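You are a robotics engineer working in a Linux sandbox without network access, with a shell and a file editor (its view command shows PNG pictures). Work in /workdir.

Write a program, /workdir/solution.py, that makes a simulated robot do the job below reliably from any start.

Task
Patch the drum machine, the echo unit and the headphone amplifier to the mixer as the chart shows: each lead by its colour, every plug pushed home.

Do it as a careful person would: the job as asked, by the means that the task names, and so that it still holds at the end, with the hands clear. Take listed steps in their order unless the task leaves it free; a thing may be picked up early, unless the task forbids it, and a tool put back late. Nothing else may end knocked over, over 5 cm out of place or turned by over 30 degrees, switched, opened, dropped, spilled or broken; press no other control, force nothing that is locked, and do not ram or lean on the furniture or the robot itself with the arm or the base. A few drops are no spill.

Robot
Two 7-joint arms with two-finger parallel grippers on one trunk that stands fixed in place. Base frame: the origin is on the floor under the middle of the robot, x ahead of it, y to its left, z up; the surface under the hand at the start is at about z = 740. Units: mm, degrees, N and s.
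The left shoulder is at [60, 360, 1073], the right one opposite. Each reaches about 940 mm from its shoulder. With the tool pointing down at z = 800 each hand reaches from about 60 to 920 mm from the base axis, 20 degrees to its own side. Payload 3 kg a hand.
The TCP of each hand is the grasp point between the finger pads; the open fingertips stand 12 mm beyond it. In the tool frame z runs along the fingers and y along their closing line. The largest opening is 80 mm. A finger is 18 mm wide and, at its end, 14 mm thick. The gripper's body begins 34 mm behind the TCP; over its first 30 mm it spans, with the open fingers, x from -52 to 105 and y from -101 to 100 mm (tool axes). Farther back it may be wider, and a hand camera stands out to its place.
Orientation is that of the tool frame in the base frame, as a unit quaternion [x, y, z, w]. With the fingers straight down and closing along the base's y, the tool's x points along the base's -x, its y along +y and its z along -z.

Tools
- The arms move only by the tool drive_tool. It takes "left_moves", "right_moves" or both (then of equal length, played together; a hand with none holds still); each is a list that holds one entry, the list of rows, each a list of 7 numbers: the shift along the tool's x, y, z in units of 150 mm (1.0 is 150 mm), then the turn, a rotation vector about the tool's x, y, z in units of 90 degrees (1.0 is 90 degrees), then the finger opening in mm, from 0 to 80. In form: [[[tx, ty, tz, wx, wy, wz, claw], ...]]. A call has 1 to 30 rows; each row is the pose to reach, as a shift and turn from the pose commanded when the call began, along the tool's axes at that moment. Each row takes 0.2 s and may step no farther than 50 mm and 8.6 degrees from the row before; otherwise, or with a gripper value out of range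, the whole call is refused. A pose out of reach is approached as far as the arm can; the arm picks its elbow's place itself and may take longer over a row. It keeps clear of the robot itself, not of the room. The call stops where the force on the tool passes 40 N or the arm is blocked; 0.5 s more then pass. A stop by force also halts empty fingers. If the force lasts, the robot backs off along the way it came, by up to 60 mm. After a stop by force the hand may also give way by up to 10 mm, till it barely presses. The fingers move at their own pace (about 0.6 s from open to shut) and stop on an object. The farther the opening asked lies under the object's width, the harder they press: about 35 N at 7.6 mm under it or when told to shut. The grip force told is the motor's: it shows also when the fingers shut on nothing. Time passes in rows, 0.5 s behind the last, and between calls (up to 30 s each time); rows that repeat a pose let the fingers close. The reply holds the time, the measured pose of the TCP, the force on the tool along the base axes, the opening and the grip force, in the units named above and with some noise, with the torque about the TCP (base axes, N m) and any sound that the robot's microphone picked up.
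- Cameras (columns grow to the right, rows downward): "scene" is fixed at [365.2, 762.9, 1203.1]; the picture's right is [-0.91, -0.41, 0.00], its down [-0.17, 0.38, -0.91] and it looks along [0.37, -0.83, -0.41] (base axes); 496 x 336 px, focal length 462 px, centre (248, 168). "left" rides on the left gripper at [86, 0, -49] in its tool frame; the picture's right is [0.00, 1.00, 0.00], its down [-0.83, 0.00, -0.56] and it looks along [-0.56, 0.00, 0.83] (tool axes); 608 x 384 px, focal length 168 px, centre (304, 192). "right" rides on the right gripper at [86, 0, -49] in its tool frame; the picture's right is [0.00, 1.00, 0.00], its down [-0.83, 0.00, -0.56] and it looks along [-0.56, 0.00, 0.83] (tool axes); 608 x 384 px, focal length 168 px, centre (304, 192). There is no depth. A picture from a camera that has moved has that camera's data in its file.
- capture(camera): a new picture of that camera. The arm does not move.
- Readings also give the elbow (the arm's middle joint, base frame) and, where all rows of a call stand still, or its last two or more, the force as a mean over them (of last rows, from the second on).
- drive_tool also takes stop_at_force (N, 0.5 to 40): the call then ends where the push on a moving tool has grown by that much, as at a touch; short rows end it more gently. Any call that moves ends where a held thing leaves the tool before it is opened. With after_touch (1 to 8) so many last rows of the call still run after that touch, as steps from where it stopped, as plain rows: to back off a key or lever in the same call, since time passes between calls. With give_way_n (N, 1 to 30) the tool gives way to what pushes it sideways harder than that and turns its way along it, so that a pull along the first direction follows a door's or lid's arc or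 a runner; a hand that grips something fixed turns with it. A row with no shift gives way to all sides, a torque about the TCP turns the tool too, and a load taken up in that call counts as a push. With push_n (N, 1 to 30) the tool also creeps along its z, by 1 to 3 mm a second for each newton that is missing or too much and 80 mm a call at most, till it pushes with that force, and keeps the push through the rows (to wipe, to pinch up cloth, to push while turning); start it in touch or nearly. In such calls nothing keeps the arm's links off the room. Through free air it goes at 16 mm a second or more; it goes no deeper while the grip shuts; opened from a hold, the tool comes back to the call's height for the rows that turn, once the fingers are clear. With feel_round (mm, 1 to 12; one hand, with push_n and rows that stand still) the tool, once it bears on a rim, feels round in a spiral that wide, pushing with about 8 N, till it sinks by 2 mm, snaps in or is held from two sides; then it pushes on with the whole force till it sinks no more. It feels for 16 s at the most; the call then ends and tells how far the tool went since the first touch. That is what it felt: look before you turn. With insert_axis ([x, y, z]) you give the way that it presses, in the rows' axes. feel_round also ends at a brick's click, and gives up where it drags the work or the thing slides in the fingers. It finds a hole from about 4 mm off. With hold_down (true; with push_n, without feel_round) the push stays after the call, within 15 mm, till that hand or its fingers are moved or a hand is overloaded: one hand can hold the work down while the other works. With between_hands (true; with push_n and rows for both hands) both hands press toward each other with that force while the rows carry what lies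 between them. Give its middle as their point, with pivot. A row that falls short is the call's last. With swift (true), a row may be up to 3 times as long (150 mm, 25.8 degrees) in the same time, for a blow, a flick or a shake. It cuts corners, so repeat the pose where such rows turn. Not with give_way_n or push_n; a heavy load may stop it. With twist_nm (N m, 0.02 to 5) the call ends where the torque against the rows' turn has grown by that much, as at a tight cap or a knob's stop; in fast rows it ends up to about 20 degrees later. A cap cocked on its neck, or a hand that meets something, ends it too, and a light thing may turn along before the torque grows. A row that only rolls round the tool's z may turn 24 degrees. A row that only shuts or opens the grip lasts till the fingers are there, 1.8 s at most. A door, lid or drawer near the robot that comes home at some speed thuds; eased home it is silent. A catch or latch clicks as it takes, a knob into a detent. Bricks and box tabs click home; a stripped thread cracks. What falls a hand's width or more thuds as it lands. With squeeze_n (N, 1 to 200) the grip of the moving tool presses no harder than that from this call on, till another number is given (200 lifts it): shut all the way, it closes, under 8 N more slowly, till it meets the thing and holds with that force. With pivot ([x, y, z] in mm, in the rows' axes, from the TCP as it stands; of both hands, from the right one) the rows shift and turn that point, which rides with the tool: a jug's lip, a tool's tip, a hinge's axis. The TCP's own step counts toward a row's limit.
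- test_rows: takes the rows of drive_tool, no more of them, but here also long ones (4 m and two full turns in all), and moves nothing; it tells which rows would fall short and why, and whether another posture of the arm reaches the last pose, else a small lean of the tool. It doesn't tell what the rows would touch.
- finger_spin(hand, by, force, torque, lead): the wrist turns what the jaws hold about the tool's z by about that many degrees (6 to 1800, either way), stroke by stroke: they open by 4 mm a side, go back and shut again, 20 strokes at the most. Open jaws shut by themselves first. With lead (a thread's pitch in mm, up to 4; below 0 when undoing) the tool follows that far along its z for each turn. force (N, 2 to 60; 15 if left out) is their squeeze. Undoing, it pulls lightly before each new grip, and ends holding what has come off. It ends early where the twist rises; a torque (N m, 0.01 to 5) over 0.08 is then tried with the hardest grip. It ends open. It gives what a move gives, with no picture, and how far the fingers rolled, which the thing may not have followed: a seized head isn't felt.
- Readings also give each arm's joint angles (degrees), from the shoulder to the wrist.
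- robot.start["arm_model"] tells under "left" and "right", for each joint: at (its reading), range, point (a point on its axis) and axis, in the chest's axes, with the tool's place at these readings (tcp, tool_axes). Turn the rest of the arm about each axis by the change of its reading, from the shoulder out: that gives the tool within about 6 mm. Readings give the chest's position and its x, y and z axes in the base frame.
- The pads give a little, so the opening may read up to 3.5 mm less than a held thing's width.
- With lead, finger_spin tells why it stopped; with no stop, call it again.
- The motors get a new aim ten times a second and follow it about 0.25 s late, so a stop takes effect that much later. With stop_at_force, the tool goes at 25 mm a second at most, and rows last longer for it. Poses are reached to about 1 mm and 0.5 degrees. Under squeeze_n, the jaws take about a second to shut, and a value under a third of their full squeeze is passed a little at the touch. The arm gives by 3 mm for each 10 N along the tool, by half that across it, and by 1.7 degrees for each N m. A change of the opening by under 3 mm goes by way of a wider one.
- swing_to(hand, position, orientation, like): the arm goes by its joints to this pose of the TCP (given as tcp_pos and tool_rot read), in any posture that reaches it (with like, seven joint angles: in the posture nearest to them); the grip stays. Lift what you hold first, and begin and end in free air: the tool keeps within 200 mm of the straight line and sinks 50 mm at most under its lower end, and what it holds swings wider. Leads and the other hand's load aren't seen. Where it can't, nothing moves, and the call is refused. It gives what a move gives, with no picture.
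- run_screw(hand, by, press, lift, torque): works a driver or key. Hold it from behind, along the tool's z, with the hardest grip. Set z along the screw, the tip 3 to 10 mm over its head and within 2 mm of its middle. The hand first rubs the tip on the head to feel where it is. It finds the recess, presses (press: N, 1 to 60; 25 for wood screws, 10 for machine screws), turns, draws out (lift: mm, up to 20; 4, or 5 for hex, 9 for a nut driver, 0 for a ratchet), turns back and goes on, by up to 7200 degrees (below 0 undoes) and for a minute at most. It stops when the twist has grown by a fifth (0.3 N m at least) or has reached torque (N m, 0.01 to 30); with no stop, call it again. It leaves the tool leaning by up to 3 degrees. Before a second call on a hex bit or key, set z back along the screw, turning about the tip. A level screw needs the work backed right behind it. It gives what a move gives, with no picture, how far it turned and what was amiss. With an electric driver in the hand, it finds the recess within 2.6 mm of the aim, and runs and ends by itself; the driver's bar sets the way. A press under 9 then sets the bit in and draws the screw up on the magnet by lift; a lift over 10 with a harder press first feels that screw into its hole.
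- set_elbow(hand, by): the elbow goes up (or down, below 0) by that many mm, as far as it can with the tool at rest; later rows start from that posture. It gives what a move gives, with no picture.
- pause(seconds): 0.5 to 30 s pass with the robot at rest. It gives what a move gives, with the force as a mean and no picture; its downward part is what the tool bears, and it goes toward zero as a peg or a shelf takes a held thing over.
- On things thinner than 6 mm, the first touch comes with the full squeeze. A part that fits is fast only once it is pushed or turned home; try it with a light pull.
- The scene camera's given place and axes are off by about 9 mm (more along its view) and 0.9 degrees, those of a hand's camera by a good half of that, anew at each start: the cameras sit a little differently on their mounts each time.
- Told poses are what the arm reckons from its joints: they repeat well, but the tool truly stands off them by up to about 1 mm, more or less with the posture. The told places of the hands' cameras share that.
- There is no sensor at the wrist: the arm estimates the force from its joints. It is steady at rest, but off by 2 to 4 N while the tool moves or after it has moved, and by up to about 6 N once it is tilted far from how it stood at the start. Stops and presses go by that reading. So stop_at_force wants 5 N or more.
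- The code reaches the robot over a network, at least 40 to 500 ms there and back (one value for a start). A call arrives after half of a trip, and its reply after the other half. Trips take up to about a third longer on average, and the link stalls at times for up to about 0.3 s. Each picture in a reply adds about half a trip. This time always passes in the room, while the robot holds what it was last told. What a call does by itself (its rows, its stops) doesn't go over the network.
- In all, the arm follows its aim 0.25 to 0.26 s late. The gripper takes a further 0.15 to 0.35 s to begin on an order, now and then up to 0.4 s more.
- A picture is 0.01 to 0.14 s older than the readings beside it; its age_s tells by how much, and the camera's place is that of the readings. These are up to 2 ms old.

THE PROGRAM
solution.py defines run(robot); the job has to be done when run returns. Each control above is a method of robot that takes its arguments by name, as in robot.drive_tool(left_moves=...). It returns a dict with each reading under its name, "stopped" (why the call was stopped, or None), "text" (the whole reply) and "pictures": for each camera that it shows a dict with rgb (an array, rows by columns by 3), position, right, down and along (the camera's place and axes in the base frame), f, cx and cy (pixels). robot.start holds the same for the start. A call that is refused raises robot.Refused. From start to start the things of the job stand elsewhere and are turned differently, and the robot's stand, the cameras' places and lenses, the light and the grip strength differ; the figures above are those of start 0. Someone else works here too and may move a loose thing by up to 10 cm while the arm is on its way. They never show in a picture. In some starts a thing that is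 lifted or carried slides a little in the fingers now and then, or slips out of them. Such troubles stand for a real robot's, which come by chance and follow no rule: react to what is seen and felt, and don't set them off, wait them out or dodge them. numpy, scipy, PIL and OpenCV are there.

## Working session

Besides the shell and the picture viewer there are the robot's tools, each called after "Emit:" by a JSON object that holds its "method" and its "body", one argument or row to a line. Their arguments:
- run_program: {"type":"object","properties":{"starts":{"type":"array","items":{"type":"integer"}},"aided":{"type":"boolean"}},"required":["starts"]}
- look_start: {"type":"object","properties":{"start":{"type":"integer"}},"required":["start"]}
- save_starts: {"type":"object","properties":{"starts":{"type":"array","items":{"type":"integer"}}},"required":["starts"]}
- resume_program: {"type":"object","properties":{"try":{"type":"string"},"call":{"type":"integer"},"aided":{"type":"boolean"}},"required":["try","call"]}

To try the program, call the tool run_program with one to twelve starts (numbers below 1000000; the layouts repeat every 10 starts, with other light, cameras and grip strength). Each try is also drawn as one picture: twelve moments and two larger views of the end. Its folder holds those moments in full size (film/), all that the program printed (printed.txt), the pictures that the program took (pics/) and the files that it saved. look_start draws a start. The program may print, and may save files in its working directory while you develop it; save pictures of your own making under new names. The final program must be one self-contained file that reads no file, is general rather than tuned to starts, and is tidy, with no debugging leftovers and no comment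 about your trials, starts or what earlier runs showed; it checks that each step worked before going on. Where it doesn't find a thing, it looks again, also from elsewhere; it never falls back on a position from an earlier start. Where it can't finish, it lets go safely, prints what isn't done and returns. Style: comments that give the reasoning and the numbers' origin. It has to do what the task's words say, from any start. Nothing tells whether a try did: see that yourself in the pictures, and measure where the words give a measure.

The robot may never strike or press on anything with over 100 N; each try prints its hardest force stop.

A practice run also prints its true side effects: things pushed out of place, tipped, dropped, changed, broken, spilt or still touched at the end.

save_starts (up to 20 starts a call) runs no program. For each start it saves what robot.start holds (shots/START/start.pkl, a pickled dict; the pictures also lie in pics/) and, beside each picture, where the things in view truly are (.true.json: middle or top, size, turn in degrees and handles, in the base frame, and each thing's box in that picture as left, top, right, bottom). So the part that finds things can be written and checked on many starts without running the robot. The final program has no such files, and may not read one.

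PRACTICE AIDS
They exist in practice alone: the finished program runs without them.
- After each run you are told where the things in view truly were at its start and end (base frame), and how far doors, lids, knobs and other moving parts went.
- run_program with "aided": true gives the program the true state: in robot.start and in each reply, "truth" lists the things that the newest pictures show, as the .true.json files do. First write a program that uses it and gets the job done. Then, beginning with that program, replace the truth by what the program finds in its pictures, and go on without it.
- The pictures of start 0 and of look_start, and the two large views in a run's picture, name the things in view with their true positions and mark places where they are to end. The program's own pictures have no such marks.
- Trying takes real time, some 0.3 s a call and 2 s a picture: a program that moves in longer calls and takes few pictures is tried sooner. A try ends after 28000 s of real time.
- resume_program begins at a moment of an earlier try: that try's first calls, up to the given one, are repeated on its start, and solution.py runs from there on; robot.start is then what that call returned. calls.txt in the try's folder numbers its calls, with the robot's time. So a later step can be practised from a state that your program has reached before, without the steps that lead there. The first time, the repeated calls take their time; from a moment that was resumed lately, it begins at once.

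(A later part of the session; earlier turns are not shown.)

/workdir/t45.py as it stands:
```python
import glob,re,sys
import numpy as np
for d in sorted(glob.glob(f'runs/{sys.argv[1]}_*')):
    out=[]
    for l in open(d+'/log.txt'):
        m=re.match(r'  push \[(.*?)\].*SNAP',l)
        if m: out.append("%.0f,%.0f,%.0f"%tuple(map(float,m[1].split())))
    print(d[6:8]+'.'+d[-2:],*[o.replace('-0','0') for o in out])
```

Emit:
{"method": "run_program", "body": {
  "starts": [31,32,45,40,44,36]
}}

```text
start 31: the program crashed; ended at 167 s after 101 calls; force stops 0; side effects: mix yellow lead a is still touched; mix yellow lead b is still touched; mix yellow lead is still touched; picture: runs/031_start31/film.png
truly, at the start (base frame, mm): red patch lead middle [708.0, 92.0, 743.0]; red jack plug middle [673.0, 257.0, 747.0], turned 104.0 degrees; red jack plug middle [742.0, -74.0, 746.0], turned 22.0 degrees; orange patch lead middle [751.0, 181.0, 743.0]; orange jack plug middle [721.0, 348.0, 746.0], turned -171.0 degrees; orange jack plug middle [781.0, 15.0, 746.0], turned 30.0 degrees; yellow patch lead middle [791.0, 172.0, 743.0]; yellow jack plug middle [759.0, 338.0, 746.0], turned -170.0 degrees; yellow jack plug middle [823.0, 6.0, 746.0], turned 12.0 degrees; green patch lead middle [870.0, 151.0, 743.0]; green jack plug middle [878.0, 320.0, 746.0], turned -179.0 degrees; green jack plug middle [862.0, -17.0, 746.0], turned 177.0 degrees; blue patch lead middle [757.0, -365.0, 743.0]; blue jack plug middle [749.0, -196.0, 746.0], turned 2.0 degrees; blue jack plug middle [765.0, -534.0, 746.0], turned -19.0 degrees; purple patch lead middle [806.0, -343.0, 743.0]
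truly, at the end (base frame, mm): red patch lead middle [708.0, 92.0, 743.0]; red jack plug middle [673.0, 257.0, 747.0], turned 104.0 degrees; red jack plug middle [742.0, -74.0, 746.0], turned 22.0 degrees; orange patch lead middle [751.0, 181.0, 743.0]; orange jack plug middle [721.0, 348.0, 746.0], turned -171.0 degrees; orange jack plug middle [781.0, 15.0, 746.0], turned 30.0 degrees; yellow patch lead middle [703.0, 4.0, 1037.0]; yellow jack plug middle [625.0, 64.0, 976.0], turned -88.0 degrees; yellow jack plug middle [724.0, -123.0, 986.0], turned 144.0 degrees; green patch lead middle [870.0, 151.0, 743.0]; green jack plug middle [878.0, 320.0, 746.0], turned -179.0 degrees; green jack plug middle [862.0, -17.0, 746.0], turned 177.0 degrees; purple patch lead middle [806.0, -343.0, 743.0]; purple jack plug middle [810.0, -174.0, 746.0], turned 15.0 degrees; pink patch lead middle [842.0, -382.0, 743.0]; pink jack plug middle [842.0, -213.0, 746.0], turned 0.0 degrees
  aim left ('drum machine', 'HAT') [695.1  64.6 785.2]
Traceback (most recent call last):
  File "solution.py", line 1867, in run
    _run(robot)
    ~~~~^^^^^^^
  File "solution.py", line 1763, in run
    job.patch_all(most_steps)
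    ~~~~~~~~~~~~~^^^^^^^^^^^^
  File "solution.py", line 1737, in patch_all
    self.plug_one(colour, wide and colour == last, fussy=steps[colour] < 3)
    ~~~~~~~~~~~~~^^^^^^^^^^^^^^^^^^^^^^^^^^^^^^^^^^^^^^^^^^^^^^^^^^^^^^^^^^
  File "solution.py", line 1835, in plug_one
    return _plug_one(self, colour, wide, fussy)
  File "solution.py", line 1658, in plug_one
    self.plug_in(hand, colour, ends[0])
    ~~~~~~~~~~~~^^^^^^^^^^^^^^^^^^^^^^^
  File "solution.py", line 1666, in plug_in
    hole, axes = self.aim(hand, key, self.anchor(colour))
                 ~~~~~~~~^^^^^^^^^^^^^^^^^^^^^^^^^^^^^^^^
  File "solution.py", line 1847, in _w
    return _f(self, *a)
  File "solution.py", line 1555, in aim
    corners, known = corners[arms.pose(hand)[0][0] < jack[0] - 40:], False
                     ~~~~~~~^^^^^^^^^^^^^^^^^^^^^^^^^^^^^^^^^^^^^^^
TypeError: slice indices must be integers or None or have an __index__ method

start 32: the program crashed; ended at 215 s after 103 calls; force stops 0; side effects: mix yellow lead a is still touched; mix yellow lead b is still touched; mix yellow lead is still touched; picture: runs/031_start32/film.png
truly, at the start (base frame, mm): red patch lead middle [742.0, 176.0, 743.0]; red jack plug middle [732.0, 345.0, 746.0], turned 164.0 degrees; red jack plug middle [753.0, 7.0, 746.0], turned 5.0 degrees; orange patch lead middle [783.0, 195.0, 743.0]; orange jack plug middle [771.0, 364.0, 746.0], turned -177.0 degrees; orange jack plug middle [795.0, 27.0, 746.0], turned 5.0 degrees; yellow patch lead middle [825.0, 225.0, 743.0]; yellow jack plug middle [824.0, 394.0, 746.0], turned 180.0 degrees; yellow jack plug middle [827.0, 56.0, 746.0], turned 1.0 degrees; green patch lead middle [868.0, 207.0, 743.0]; green jack plug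 middle [878.0, 376.0, 746.0], turned 180.0 degrees; green jack plug middle [857.0, 39.0, 746.0], turned 176.0 degrees; blue patch lead middle [745.0, -238.0, 743.0]; blue jack plug middle [743.0, -69.0, 746.0], turned 0.0 degrees; blue jack plug middle [746.0, -407.0, 746.0], turned -21.0 degrees; purple patch lead middle [776.0, -307.0, 743.0]
truly, at the end (base frame, mm): red patch lead middle [742.0, 176.0, 743.0]; red jack plug middle [732.0, 345.0, 746.0], turned 164.0 degrees; red jack plug middle [753.0, 7.0, 746.0], turned 5.0 degrees; orange patch lead middle [783.0, 195.0, 743.0]; orange jack plug middle [771.0, 364.0, 746.0], turned -177.0 degrees; orange jack plug middle [795.0, 27.0, 746.0], turned 5.0 degrees; yellow patch lead middle [698.0, 56.0, 1039.0]; yellow jack plug middle [619.0, 119.0, 977.0], turned -98.0 degrees; yellow jack plug middle [719.0, -71.0, 988.0], turned 145.0 degrees; green patch lead middle [868.0, 207.0, 743.0]; green jack plug middle [878.0, 376.0, 746.0], turned 180.0 degrees; green jack plug middle [857.0, 39.0, 746.0], turned 176.0 degrees; blue patch lead middle [745.0, -238.0, 743.0]; blue jack plug middle [743.0, -69.0, 746.0], turned 0.0 degrees; purple patch lead middle [776.0, -307.0, 743.0]; purple jack plug middle [783.0, -138.0, 746.0], turned 14.0 degrees
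  aim left ('drum machine', 'HAT') [690.2 118.8 786. ]
Traceback (most recent call last):
  File "solution.py", line 1867, in run
    _run(robot)
    ~~~~^^^^^^^
  File "solution.py", line 1763, in run
    job.patch_all(most_steps)
    ~~~~~~~~~~~~~^^^^^^^^^^^^
  File "solution.py", line 1737, in patch_all
    self.plug_one(colour, wide and colour == last, fussy=steps[colour] < 3)
    ~~~~~~~~~~~~~^^^^^^^^^^^^^^^^^^^^^^^^^^^^^^^^^^^^^^^^^^^^^^^^^^^^^^^^^^
  File "solution.py", line 1835, in plug_one
    return _plug_one(self, colour, wide, fussy)
  File "solution.py", line 1658, in plug_one
    self.plug_in(hand, colour, ends[0])
    ~~~~~~~~~~~~^^^^^^^^^^^^^^^^^^^^^^^
  File "solution.py", line 1666, in plug_in
    hole, axes = self.aim(hand, key, self.anchor(colour))
                 ~~~~~~~~^^^^^^^^^^^^^^^^^^^^^^^^^^^^^^^^
  File "solution.py", line 1847, in _w
    return _f(self, *a)
  File "solution.py", line 1555, in aim
    corners, known = corners[arms.pose(hand)[0][0] < jack[0] - 40:], False
                     ~~~~~~~^^^^^^^^^^^^^^^^^^^^^^^^^^^^^^^^^^^^^^^
TypeError: slice indices must be integers or None or have an __index__ method

start 45: the program crashed; ended at 238 s after 127 calls; force stops 0; side effects: mix yellow lead a is still touched; mix yellow lead b is still touched; mix yellow lead is still touched; picture: runs/031_start45/film.png
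truly, at the start (base frame, mm): red patch lead middle [747.0, 114.0, 743.0]; red jack plug middle [740.0, 283.0, 746.0], turned -179.0 degrees; red jack plug middle [755.0, -55.0, 746.0], turned -179.0 degrees; orange patch lead middle [782.0, 63.0, 743.0]; orange jack plug middle [779.0, 232.0, 746.0], turned -180.0 degrees; orange jack plug middle [786.0, -106.0, 746.0], turned 2.0 degrees; yellow patch lead middle [828.0, 120.0, 743.0]; yellow jack plug middle [822.0, 289.0, 746.0], turned -178.0 degrees; yellow jack plug middle [835.0, -49.0, 746.0], turned 3.0 degrees; green patch lead middle [877.0, 42.0, 743.0]; green jack plug middle [913.0, 207.0, 746.0], turned 171.0 degrees; green jack plug middle [841.0, -123.0, 746.0], turned 167.0 degrees; blue patch lead middle [743.0, -373.0, 743.0]; blue jack plug middle [758.0, -205.0, 746.0], turned -6.0 degrees; blue jack plug middle [726.0, -542.0, 746.0], turned -27.0 degrees; purple patch lead middle [823.0, -275.0, 745.0]
truly, at the end (base frame, mm): red patch lead middle [747.0, 114.0, 743.0]; red jack plug middle [740.0, 283.0, 746.0], turned -179.0 degrees; red jack plug middle [755.0, -55.0, 746.0], turned -179.0 degrees; orange patch lead middle [782.0, 63.0, 743.0]; orange jack plug middle [779.0, 232.0, 746.0], turned -180.0 degrees; orange jack plug middle [786.0, -106.0, 746.0], turned 2.0 degrees; yellow patch lead middle [695.0, -27.0, 1036.0]; yellow jack plug middle [615.0, 32.0, 974.0], turned -91.0 degrees; yellow jack plug middle [717.0, -153.0, 985.0], turned 146.0 degrees; green patch lead middle [877.0, 42.0, 743.0]; green jack plug middle [913.0, 207.0, 746.0], turned 171.0 degrees; green jack plug middle [841.0, -123.0, 746.0], turned 167.0 degrees; purple patch lead middle [815.0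, -320.0, 746.0]; purple jack plug middle [871.0, -161.0, 746.0], turned 158.0 degrees; purple jack plug middle [781.0, -485.0, 746.0], turned -8.0 degrees; pink patch lead middle [807.0, -392.0, 743.0]
  aim left ('drum machine', 'HAT') [686.9  33.5 785.3]
Traceback (most recent call last):
  File "solution.py", line 1867, in run
    _run(robot)
    ~~~~^^^^^^^
  File "solution.py", line 1763, in run
    job.patch_all(most_steps)
    ~~~~~~~~~~~~~^^^^^^^^^^^^
  File "solution.py", line 1737, in patch_all
    self.plug_one(colour, wide and colour == last, fussy=steps[colour] < 3)
    ~~~~~~~~~~~~~^^^^^^^^^^^^^^^^^^^^^^^^^^^^^^^^^^^^^^^^^^^^^^^^^^^^^^^^^^
  File "solution.py", line 1835, in plug_one
    return _plug_one(self, colour, wide, fussy)
  File "solution.py", line 1658, in plug_one
    self.plug_in(hand, colour, ends[0])
    ~~~~~~~~~~~~^^^^^^^^^^^^^^^^^^^^^^^
  File "solution.py", line 1666, in plug_in
    hole, axes = self.aim(hand, key, self.anchor(colour))
                 ~~~~~~~~^^^^^^^^^^^^^^^^^^^^^^^^^^^^^^^^
  File "solution.py", line 1847, in _w
    return _f(self, *a)
  File "solution.py", line 1555, in aim
    corners, known = corners[arms.pose(hand)[0][0] < jack[0] - 40:], False
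                     ~~~~~~~^^^^^^^^^^^^^^^^^^^^^^^^^^^^^^^^^^^^^^^
TypeError: slice indices must be integers or None or have an __index__ method

start 40: the program crashed; ended at 262 s after 124 calls; force stops 0; side effects: mix yellow lead a is still touched; mix yellow lead b is still touched; mix yellow lead is still touched; picture: runs/031_start40/film.png
truly, at the start (base frame, mm): red patch lead middle [716.0, 115.0, 743.0]; red jack plug middle [669.0, 277.0, 747.0], turned 109.0 degrees; red jack plug middle [763.0, -48.0, 746.0], turned -1.0 degrees; orange patch lead middle [800.0, 170.0, 743.0]; orange jack plug middle [803.0, 338.0, 746.0], turned 178.0 degrees; orange jack plug middle [797.0, 1.0, 746.0], turned 0.0 degrees; yellow patch lead middle [871.0, 89.0, 745.0]; yellow jack plug middle [928.0, 249.0, 746.0], turned 165.0 degrees; yellow jack plug middle [811.0, -69.0, 746.0], turned -19.0 degrees; green patch lead middle [870.0, 126.0, 743.0]; green jack plug middle [871.0, 293.0, 746.0], turned -21.0 degrees; green jack plug middle [860.0, -39.0, 746.0], turned -47.0 degrees; blue patch lead middle [767.0, -347.0, 744.0]; blue jack plug middle [749.0, -179.0, 746.0], turned -178.0 degrees; blue jack plug middle [783.0, -515.0, 746.0], turned -6.0 degrees; purple patch lead middle [766.0, -368.0, 743.0]
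truly, at the end (base frame, mm): red patch lead middle [716.0, 115.0, 743.0]; red jack plug middle [669.0, 277.0, 747.0], turned 109.0 degrees; red jack plug middle [763.0, -48.0, 746.0], turned -1.0 degrees; orange patch lead middle [800.0, 170.0, 743.0]; orange jack plug middle [803.0, 338.0, 746.0], turned 178.0 degrees; orange jack plug middle [797.0, 1.0, 746.0], turned 0.0 degrees; yellow patch lead middle [707.0, 7.0, 1043.0]; yellow jack plug middle [630.0, 73.0, 976.0], turned -138.0 degrees; yellow jack plug middle [729.0, -114.0, 986.0], turned 173.0 degrees; green patch lead middle [869.0, 125.0, 743.0]; green jack plug middle [866.0, 293.0, 746.0], turned 45.0 degrees; green jack plug middle [860.0, -40.0, 746.0], turned -125.0 degrees; blue patch lead middle [767.0, -347.0, 744.0]; purple patch lead middle [766.0, -368.0, 743.0]; purple jack plug middle [796.0, -203.0, 746.0], turned -128.0 degrees; pink patch lead middle [830.0, -328.0, 743.0]
  aim left ('drum machine', 'HAT') [699.7  74.  786.5]
Traceback (most recent call last):
  File "solution.py", line 1867, in run
    _run(robot)
    ~~~~^^^^^^^
  File "solution.py", line 1763, in run
    job.patch_all(most_steps)
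    ~~~~~~~~~~~~~^^^^^^^^^^^^
  File "solution.py", line 1737, in patch_all
    self.plug_one(colour, wide and colour == last, fussy=steps[colour] < 3)
    ~~~~~~~~~~~~~^^^^^^^^^^^^^^^^^^^^^^^^^^^^^^^^^^^^^^^^^^^^^^^^^^^^^^^^^^
  File "solution.py", line 1835, in plug_one
    return _plug_one(self, colour, wide, fussy)
  File "solution.py", line 1658, in plug_one
    self.plug_in(hand, colour, ends[0])
    ~~~~~~~~~~~~^^^^^^^^^^^^^^^^^^^^^^^
  File "solution.py", line 1666, in plug_in
    hole, axes = self.aim(hand, key, self.anchor(colour))
                 ~~~~~~~~^^^^^^^^^^^^^^^^^^^^^^^^^^^^^^^^
  File "solution.py", line 1847, in _w
    return _f(self, *a)
  File "solution.py", line 1555, in aim
    corners, known = corners[arms.pose(hand)[0][0] < jack[0] - 40:], False
                     ~~~~~~~^^^^^^^^^^^^^^^^^^^^^^^^^^^^^^^^^^^^^^^
TypeError: slice indices must be integers or None or have an __index__ method

start 44: the program crashed; ended at 194 s after 100 calls; force stops 0; side effects: mix yellow lead a is still touched; mix yellow lead b is still touched; mix yellow lead is still touched; picture: runs/031_start44/film.png
truly, at the start (base frame, mm): red patch lead middle [758.0, 233.0, 743.0]; red jack plug middle [756.0, 402.0, 746.0], turned 179.0 degrees; red jack plug middle [761.0, 64.0, 746.0], turned 179.0 degrees; orange patch lead middle [796.0, 238.0, 743.0]; orange jack plug middle [797.0, 407.0, 746.0], turned 179.0 degrees; orange jack plug middle [796.0, 69.0, 746.0], turned 1.0 degrees; yellow patch lead middle [837.0, 221.0, 743.0]; yellow jack plug middle [842.0, 390.0, 746.0], turned 178.0 degrees; yellow jack plug middle [831.0, 52.0, 746.0], turned -1.0 degrees; green patch lead middle [901.0, 193.0, 743.0]; green jack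 plug middle [931.0, 360.0, 746.0], turned 173.0 degrees; green jack plug middle [872.0, 27.0, 746.0], turned 170.0 degrees; blue patch lead middle [758.0, -248.0, 744.0]; blue jack plug middle [764.0, -80.0, 746.0], turned 167.0 degrees; blue jack plug middle [762.0, -417.0, 746.0], turned -72.0 degrees; purple patch lead middle [790.0, -187.0, 743.0]
truly, at the end (base frame, mm): red patch lead middle [758.0, 233.0, 743.0]; red jack plug middle [756.0, 402.0, 746.0], turned 179.0 degrees; red jack plug middle [761.0, 64.0, 746.0], turned 179.0 degrees; orange patch lead middle [796.0, 238.0, 743.0]; orange jack plug middle [797.0, 407.0, 746.0], turned 179.0 degrees; orange jack plug middle [796.0, 69.0, 746.0], turned 1.0 degrees; yellow patch lead middle [717.0, 113.0, 1037.0]; yellow jack plug middle [638.0, 174.0, 976.0], turned -92.0 degrees; yellow jack plug middle [737.0, -13.0, 984.0], turned 147.0 degrees; green patch lead middle [901.0, 193.0, 743.0]; green jack plug middle [931.0, 360.0, 746.0], turned 173.0 degrees; green jack plug middle [872.0, 27.0, 746.0], turned 170.0 degrees; blue patch lead middle [758.0, -248.0, 744.0]; blue jack plug middle [764.0, -80.0, 746.0], turned 167.0 degrees; blue jack plug middle [762.0, -417.0, 746.0], turned -72.0 degrees; purple patch lead middle [790.0, -187.0, 743.0]
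  aim left ('drum machine', 'HAT') [708.2 174.8 786.5]
Traceback (most recent call last):
  File "solution.py", line 1867, in run
    _run(robot)
    ~~~~^^^^^^^
  File "solution.py", line 1763, in run
    job.patch_all(most_steps)
    ~~~~~~~~~~~~~^^^^^^^^^^^^
  File "solution.py", line 1737, in patch_all
    self.plug_one(colour, wide and colour == last, fussy=steps[colour] < 3)
    ~~~~~~~~~~~~~^^^^^^^^^^^^^^^^^^^^^^^^^^^^^^^^^^^^^^^^^^^^^^^^^^^^^^^^^^
  File "solution.py", line 1835, in plug_one
    return _plug_one(self, colour, wide, fussy)
  File "solution.py", line 1658, in plug_one
    self.plug_in(hand, colour, ends[0])
    ~~~~~~~~~~~~^^^^^^^^^^^^^^^^^^^^^^^
  File "solution.py", line 1666, in plug_in
    hole, axes = self.aim(hand, key, self.anchor(colour))
                 ~~~~~~~~^^^^^^^^^^^^^^^^^^^^^^^^^^^^^^^^
  File "solution.py", line 1847, in _w
    return _f(self, *a)
  File "solution.py", line 1555, in aim
    corners, known = corners[arms.pose(hand)[0][0] < jack[0] - 40:], False
                     ~~~~~~~^^^^^^^^^^^^^^^^^^^^^^^^^^^^^^^^^^^^^^^
TypeError: slice indices must be integers or None or have an __index__ method

start 36: the program crashed; ended at 180 s after 103 calls; force stops 0; side effects: mix yellow lead a is still touched; mix yellow lead b is still touched; mix yellow lead is still touched; picture: runs/031_start36/film.png
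truly, at the start (base frame, mm): red patch lead middle [765.0, 168.0, 743.0]; red jack plug middle [765.0, 337.0, 746.0], turned 178.0 degrees; red jack plug middle [766.0, -1.0, 746.0], turned 178.0 degrees; orange patch lead middle [783.0, 88.0, 743.0]; orange jack plug middle [792.0, 257.0, 746.0], turned 176.0 degrees; orange jack plug middle [773.0, -80.0, 746.0], turned -2.0 degrees; yellow patch lead middle [812.0, 189.0, 743.0]; yellow jack plug middle [807.0, 358.0, 746.0], turned -179.0 degrees; yellow jack plug middle [816.0, 20.0, 746.0], turned 3.0 degrees; green patch lead middle [874.0, 150.0, 743.0]; green jack plug middle [874.0, 319.0, 746.0], turned -177.0 degrees; green jack plug middle [873.0, -19.0, 746.0], turned 179.0 degrees; blue patch lead middle [770.0, -332.0, 744.0]; blue jack plug middle [769.0, -163.0, 746.0], turned 26.0 degrees; blue jack plug middle [777.0, -501.0, 746.0], turned -86.0 degrees; purple patch lead middle [799.0, -326.0, 743.0]
truly, at the end (base frame, mm): red patch lead middle [765.0, 168.0, 743.0]; red jack plug middle [765.0, 337.0, 746.0], turned 178.0 degrees; red jack plug middle [766.0, -1.0, 746.0], turned 178.0 degrees; orange patch lead middle [783.0, 88.0, 743.0]; orange jack plug middle [792.0, 257.0, 746.0], turned 176.0 degrees; orange jack plug middle [773.0, -80.0, 746.0], turned -2.0 degrees; yellow patch lead middle [702.0, 12.0, 1038.0]; yellow jack plug middle [624.0, 71.0, 977.0], turned -97.0 degrees; yellow jack plug middle [723.0, -113.0, 984.0], turned 145.0 degrees; green patch lead middle [874.0, 150.0, 743.0]; green jack plug middle [874.0, 319.0, 746.0], turned -177.0 degrees; green jack plug middle [873.0, -19.0, 746.0], turned 179.0 degrees; blue patch lead middle [770.0, -332.0,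 744.0]; blue jack plug middle [769.0, -163.0, 746.0], turned 26.0 degrees; blue jack plug middle [777.0, -501.0, 746.0], turned -86.0 degrees; purple patch lead middle [799.0, -326.0, 743.0]
  aim left ('drum machine', 'HAT') [694.   72.3 785.9]
Traceback (most recent call last):
  File "solution.py", line 1867, in run
    _run(robot)
    ~~~~^^^^^^^
  File "solution.py", line 1763, in run
    job.patch_all(most_steps)
    ~~~~~~~~~~~~~^^^^^^^^^^^^
  File "solution.py", line 1737, in patch_all
    self.plug_one(colour, wide and colour == last, fussy=steps[colour] < 3)
    ~~~~~~~~~~~~~^^^^^^^^^^^^^^^^^^^^^^^^^^^^^^^^^^^^^^^^^^^^^^^^^^^^^^^^^^
  File "solution.py", line 1835, in plug_one
    return _plug_one(self, colour, wide, fussy)
  File "solution.py", line 1658, in plug_one
    self.plug_in(hand, colour, ends[0])
    ~~~~~~~~~~~~^^^^^^^^^^^^^^^^^^^^^^^
  File "solution.py", line 1666, in plug_in
    hole, axes = self.aim(hand, key, self.anchor(colour))
                 ~~~~~~~~^^^^^^^^^^^^^^^^^^^^^^^^^^^^^^^^
  File "solution.py", line 1847, in _w
    return _f(self, *a)
  File "solution.py", line 1555, in aim
    corners, known = corners[arms.pose(hand)[0][0] < jack[0] - 40:], False
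                     ~~~~~~~^^^^^^^^^^^^^^^^^^^^^^^^^^^^^^^^^^^^^^^
TypeError: slice indices must be integers or None or have an __index__ method
```

```bash
cd /workdir; python tr.py 031 14 | cut -c1-200; python t45.py 031; for d in runs/031*; do grep "note shift" $d/log.txt | awk '{printf "%s ",$3}'; echo; done
```

```text
031_start31 clean: 0 NOT DONE
    yel c47 v26 |
031_start32 clean: 0 NOT DONE
    yel c47 v26 |
031_start36 clean: 0 NOT DONE
    yel c48 v26 |
031_start40 clean: 0 NOT DONE
    yel c47 v26 
    yel c68 v32 |
031_start44 clean: 0 NOT DONE
    yel c47 v26 |
031_start45 clean: 0 NOT DONE
    yel c71 v33 |
31.31
31.32
31.36
31.40
31.44
31.45
```

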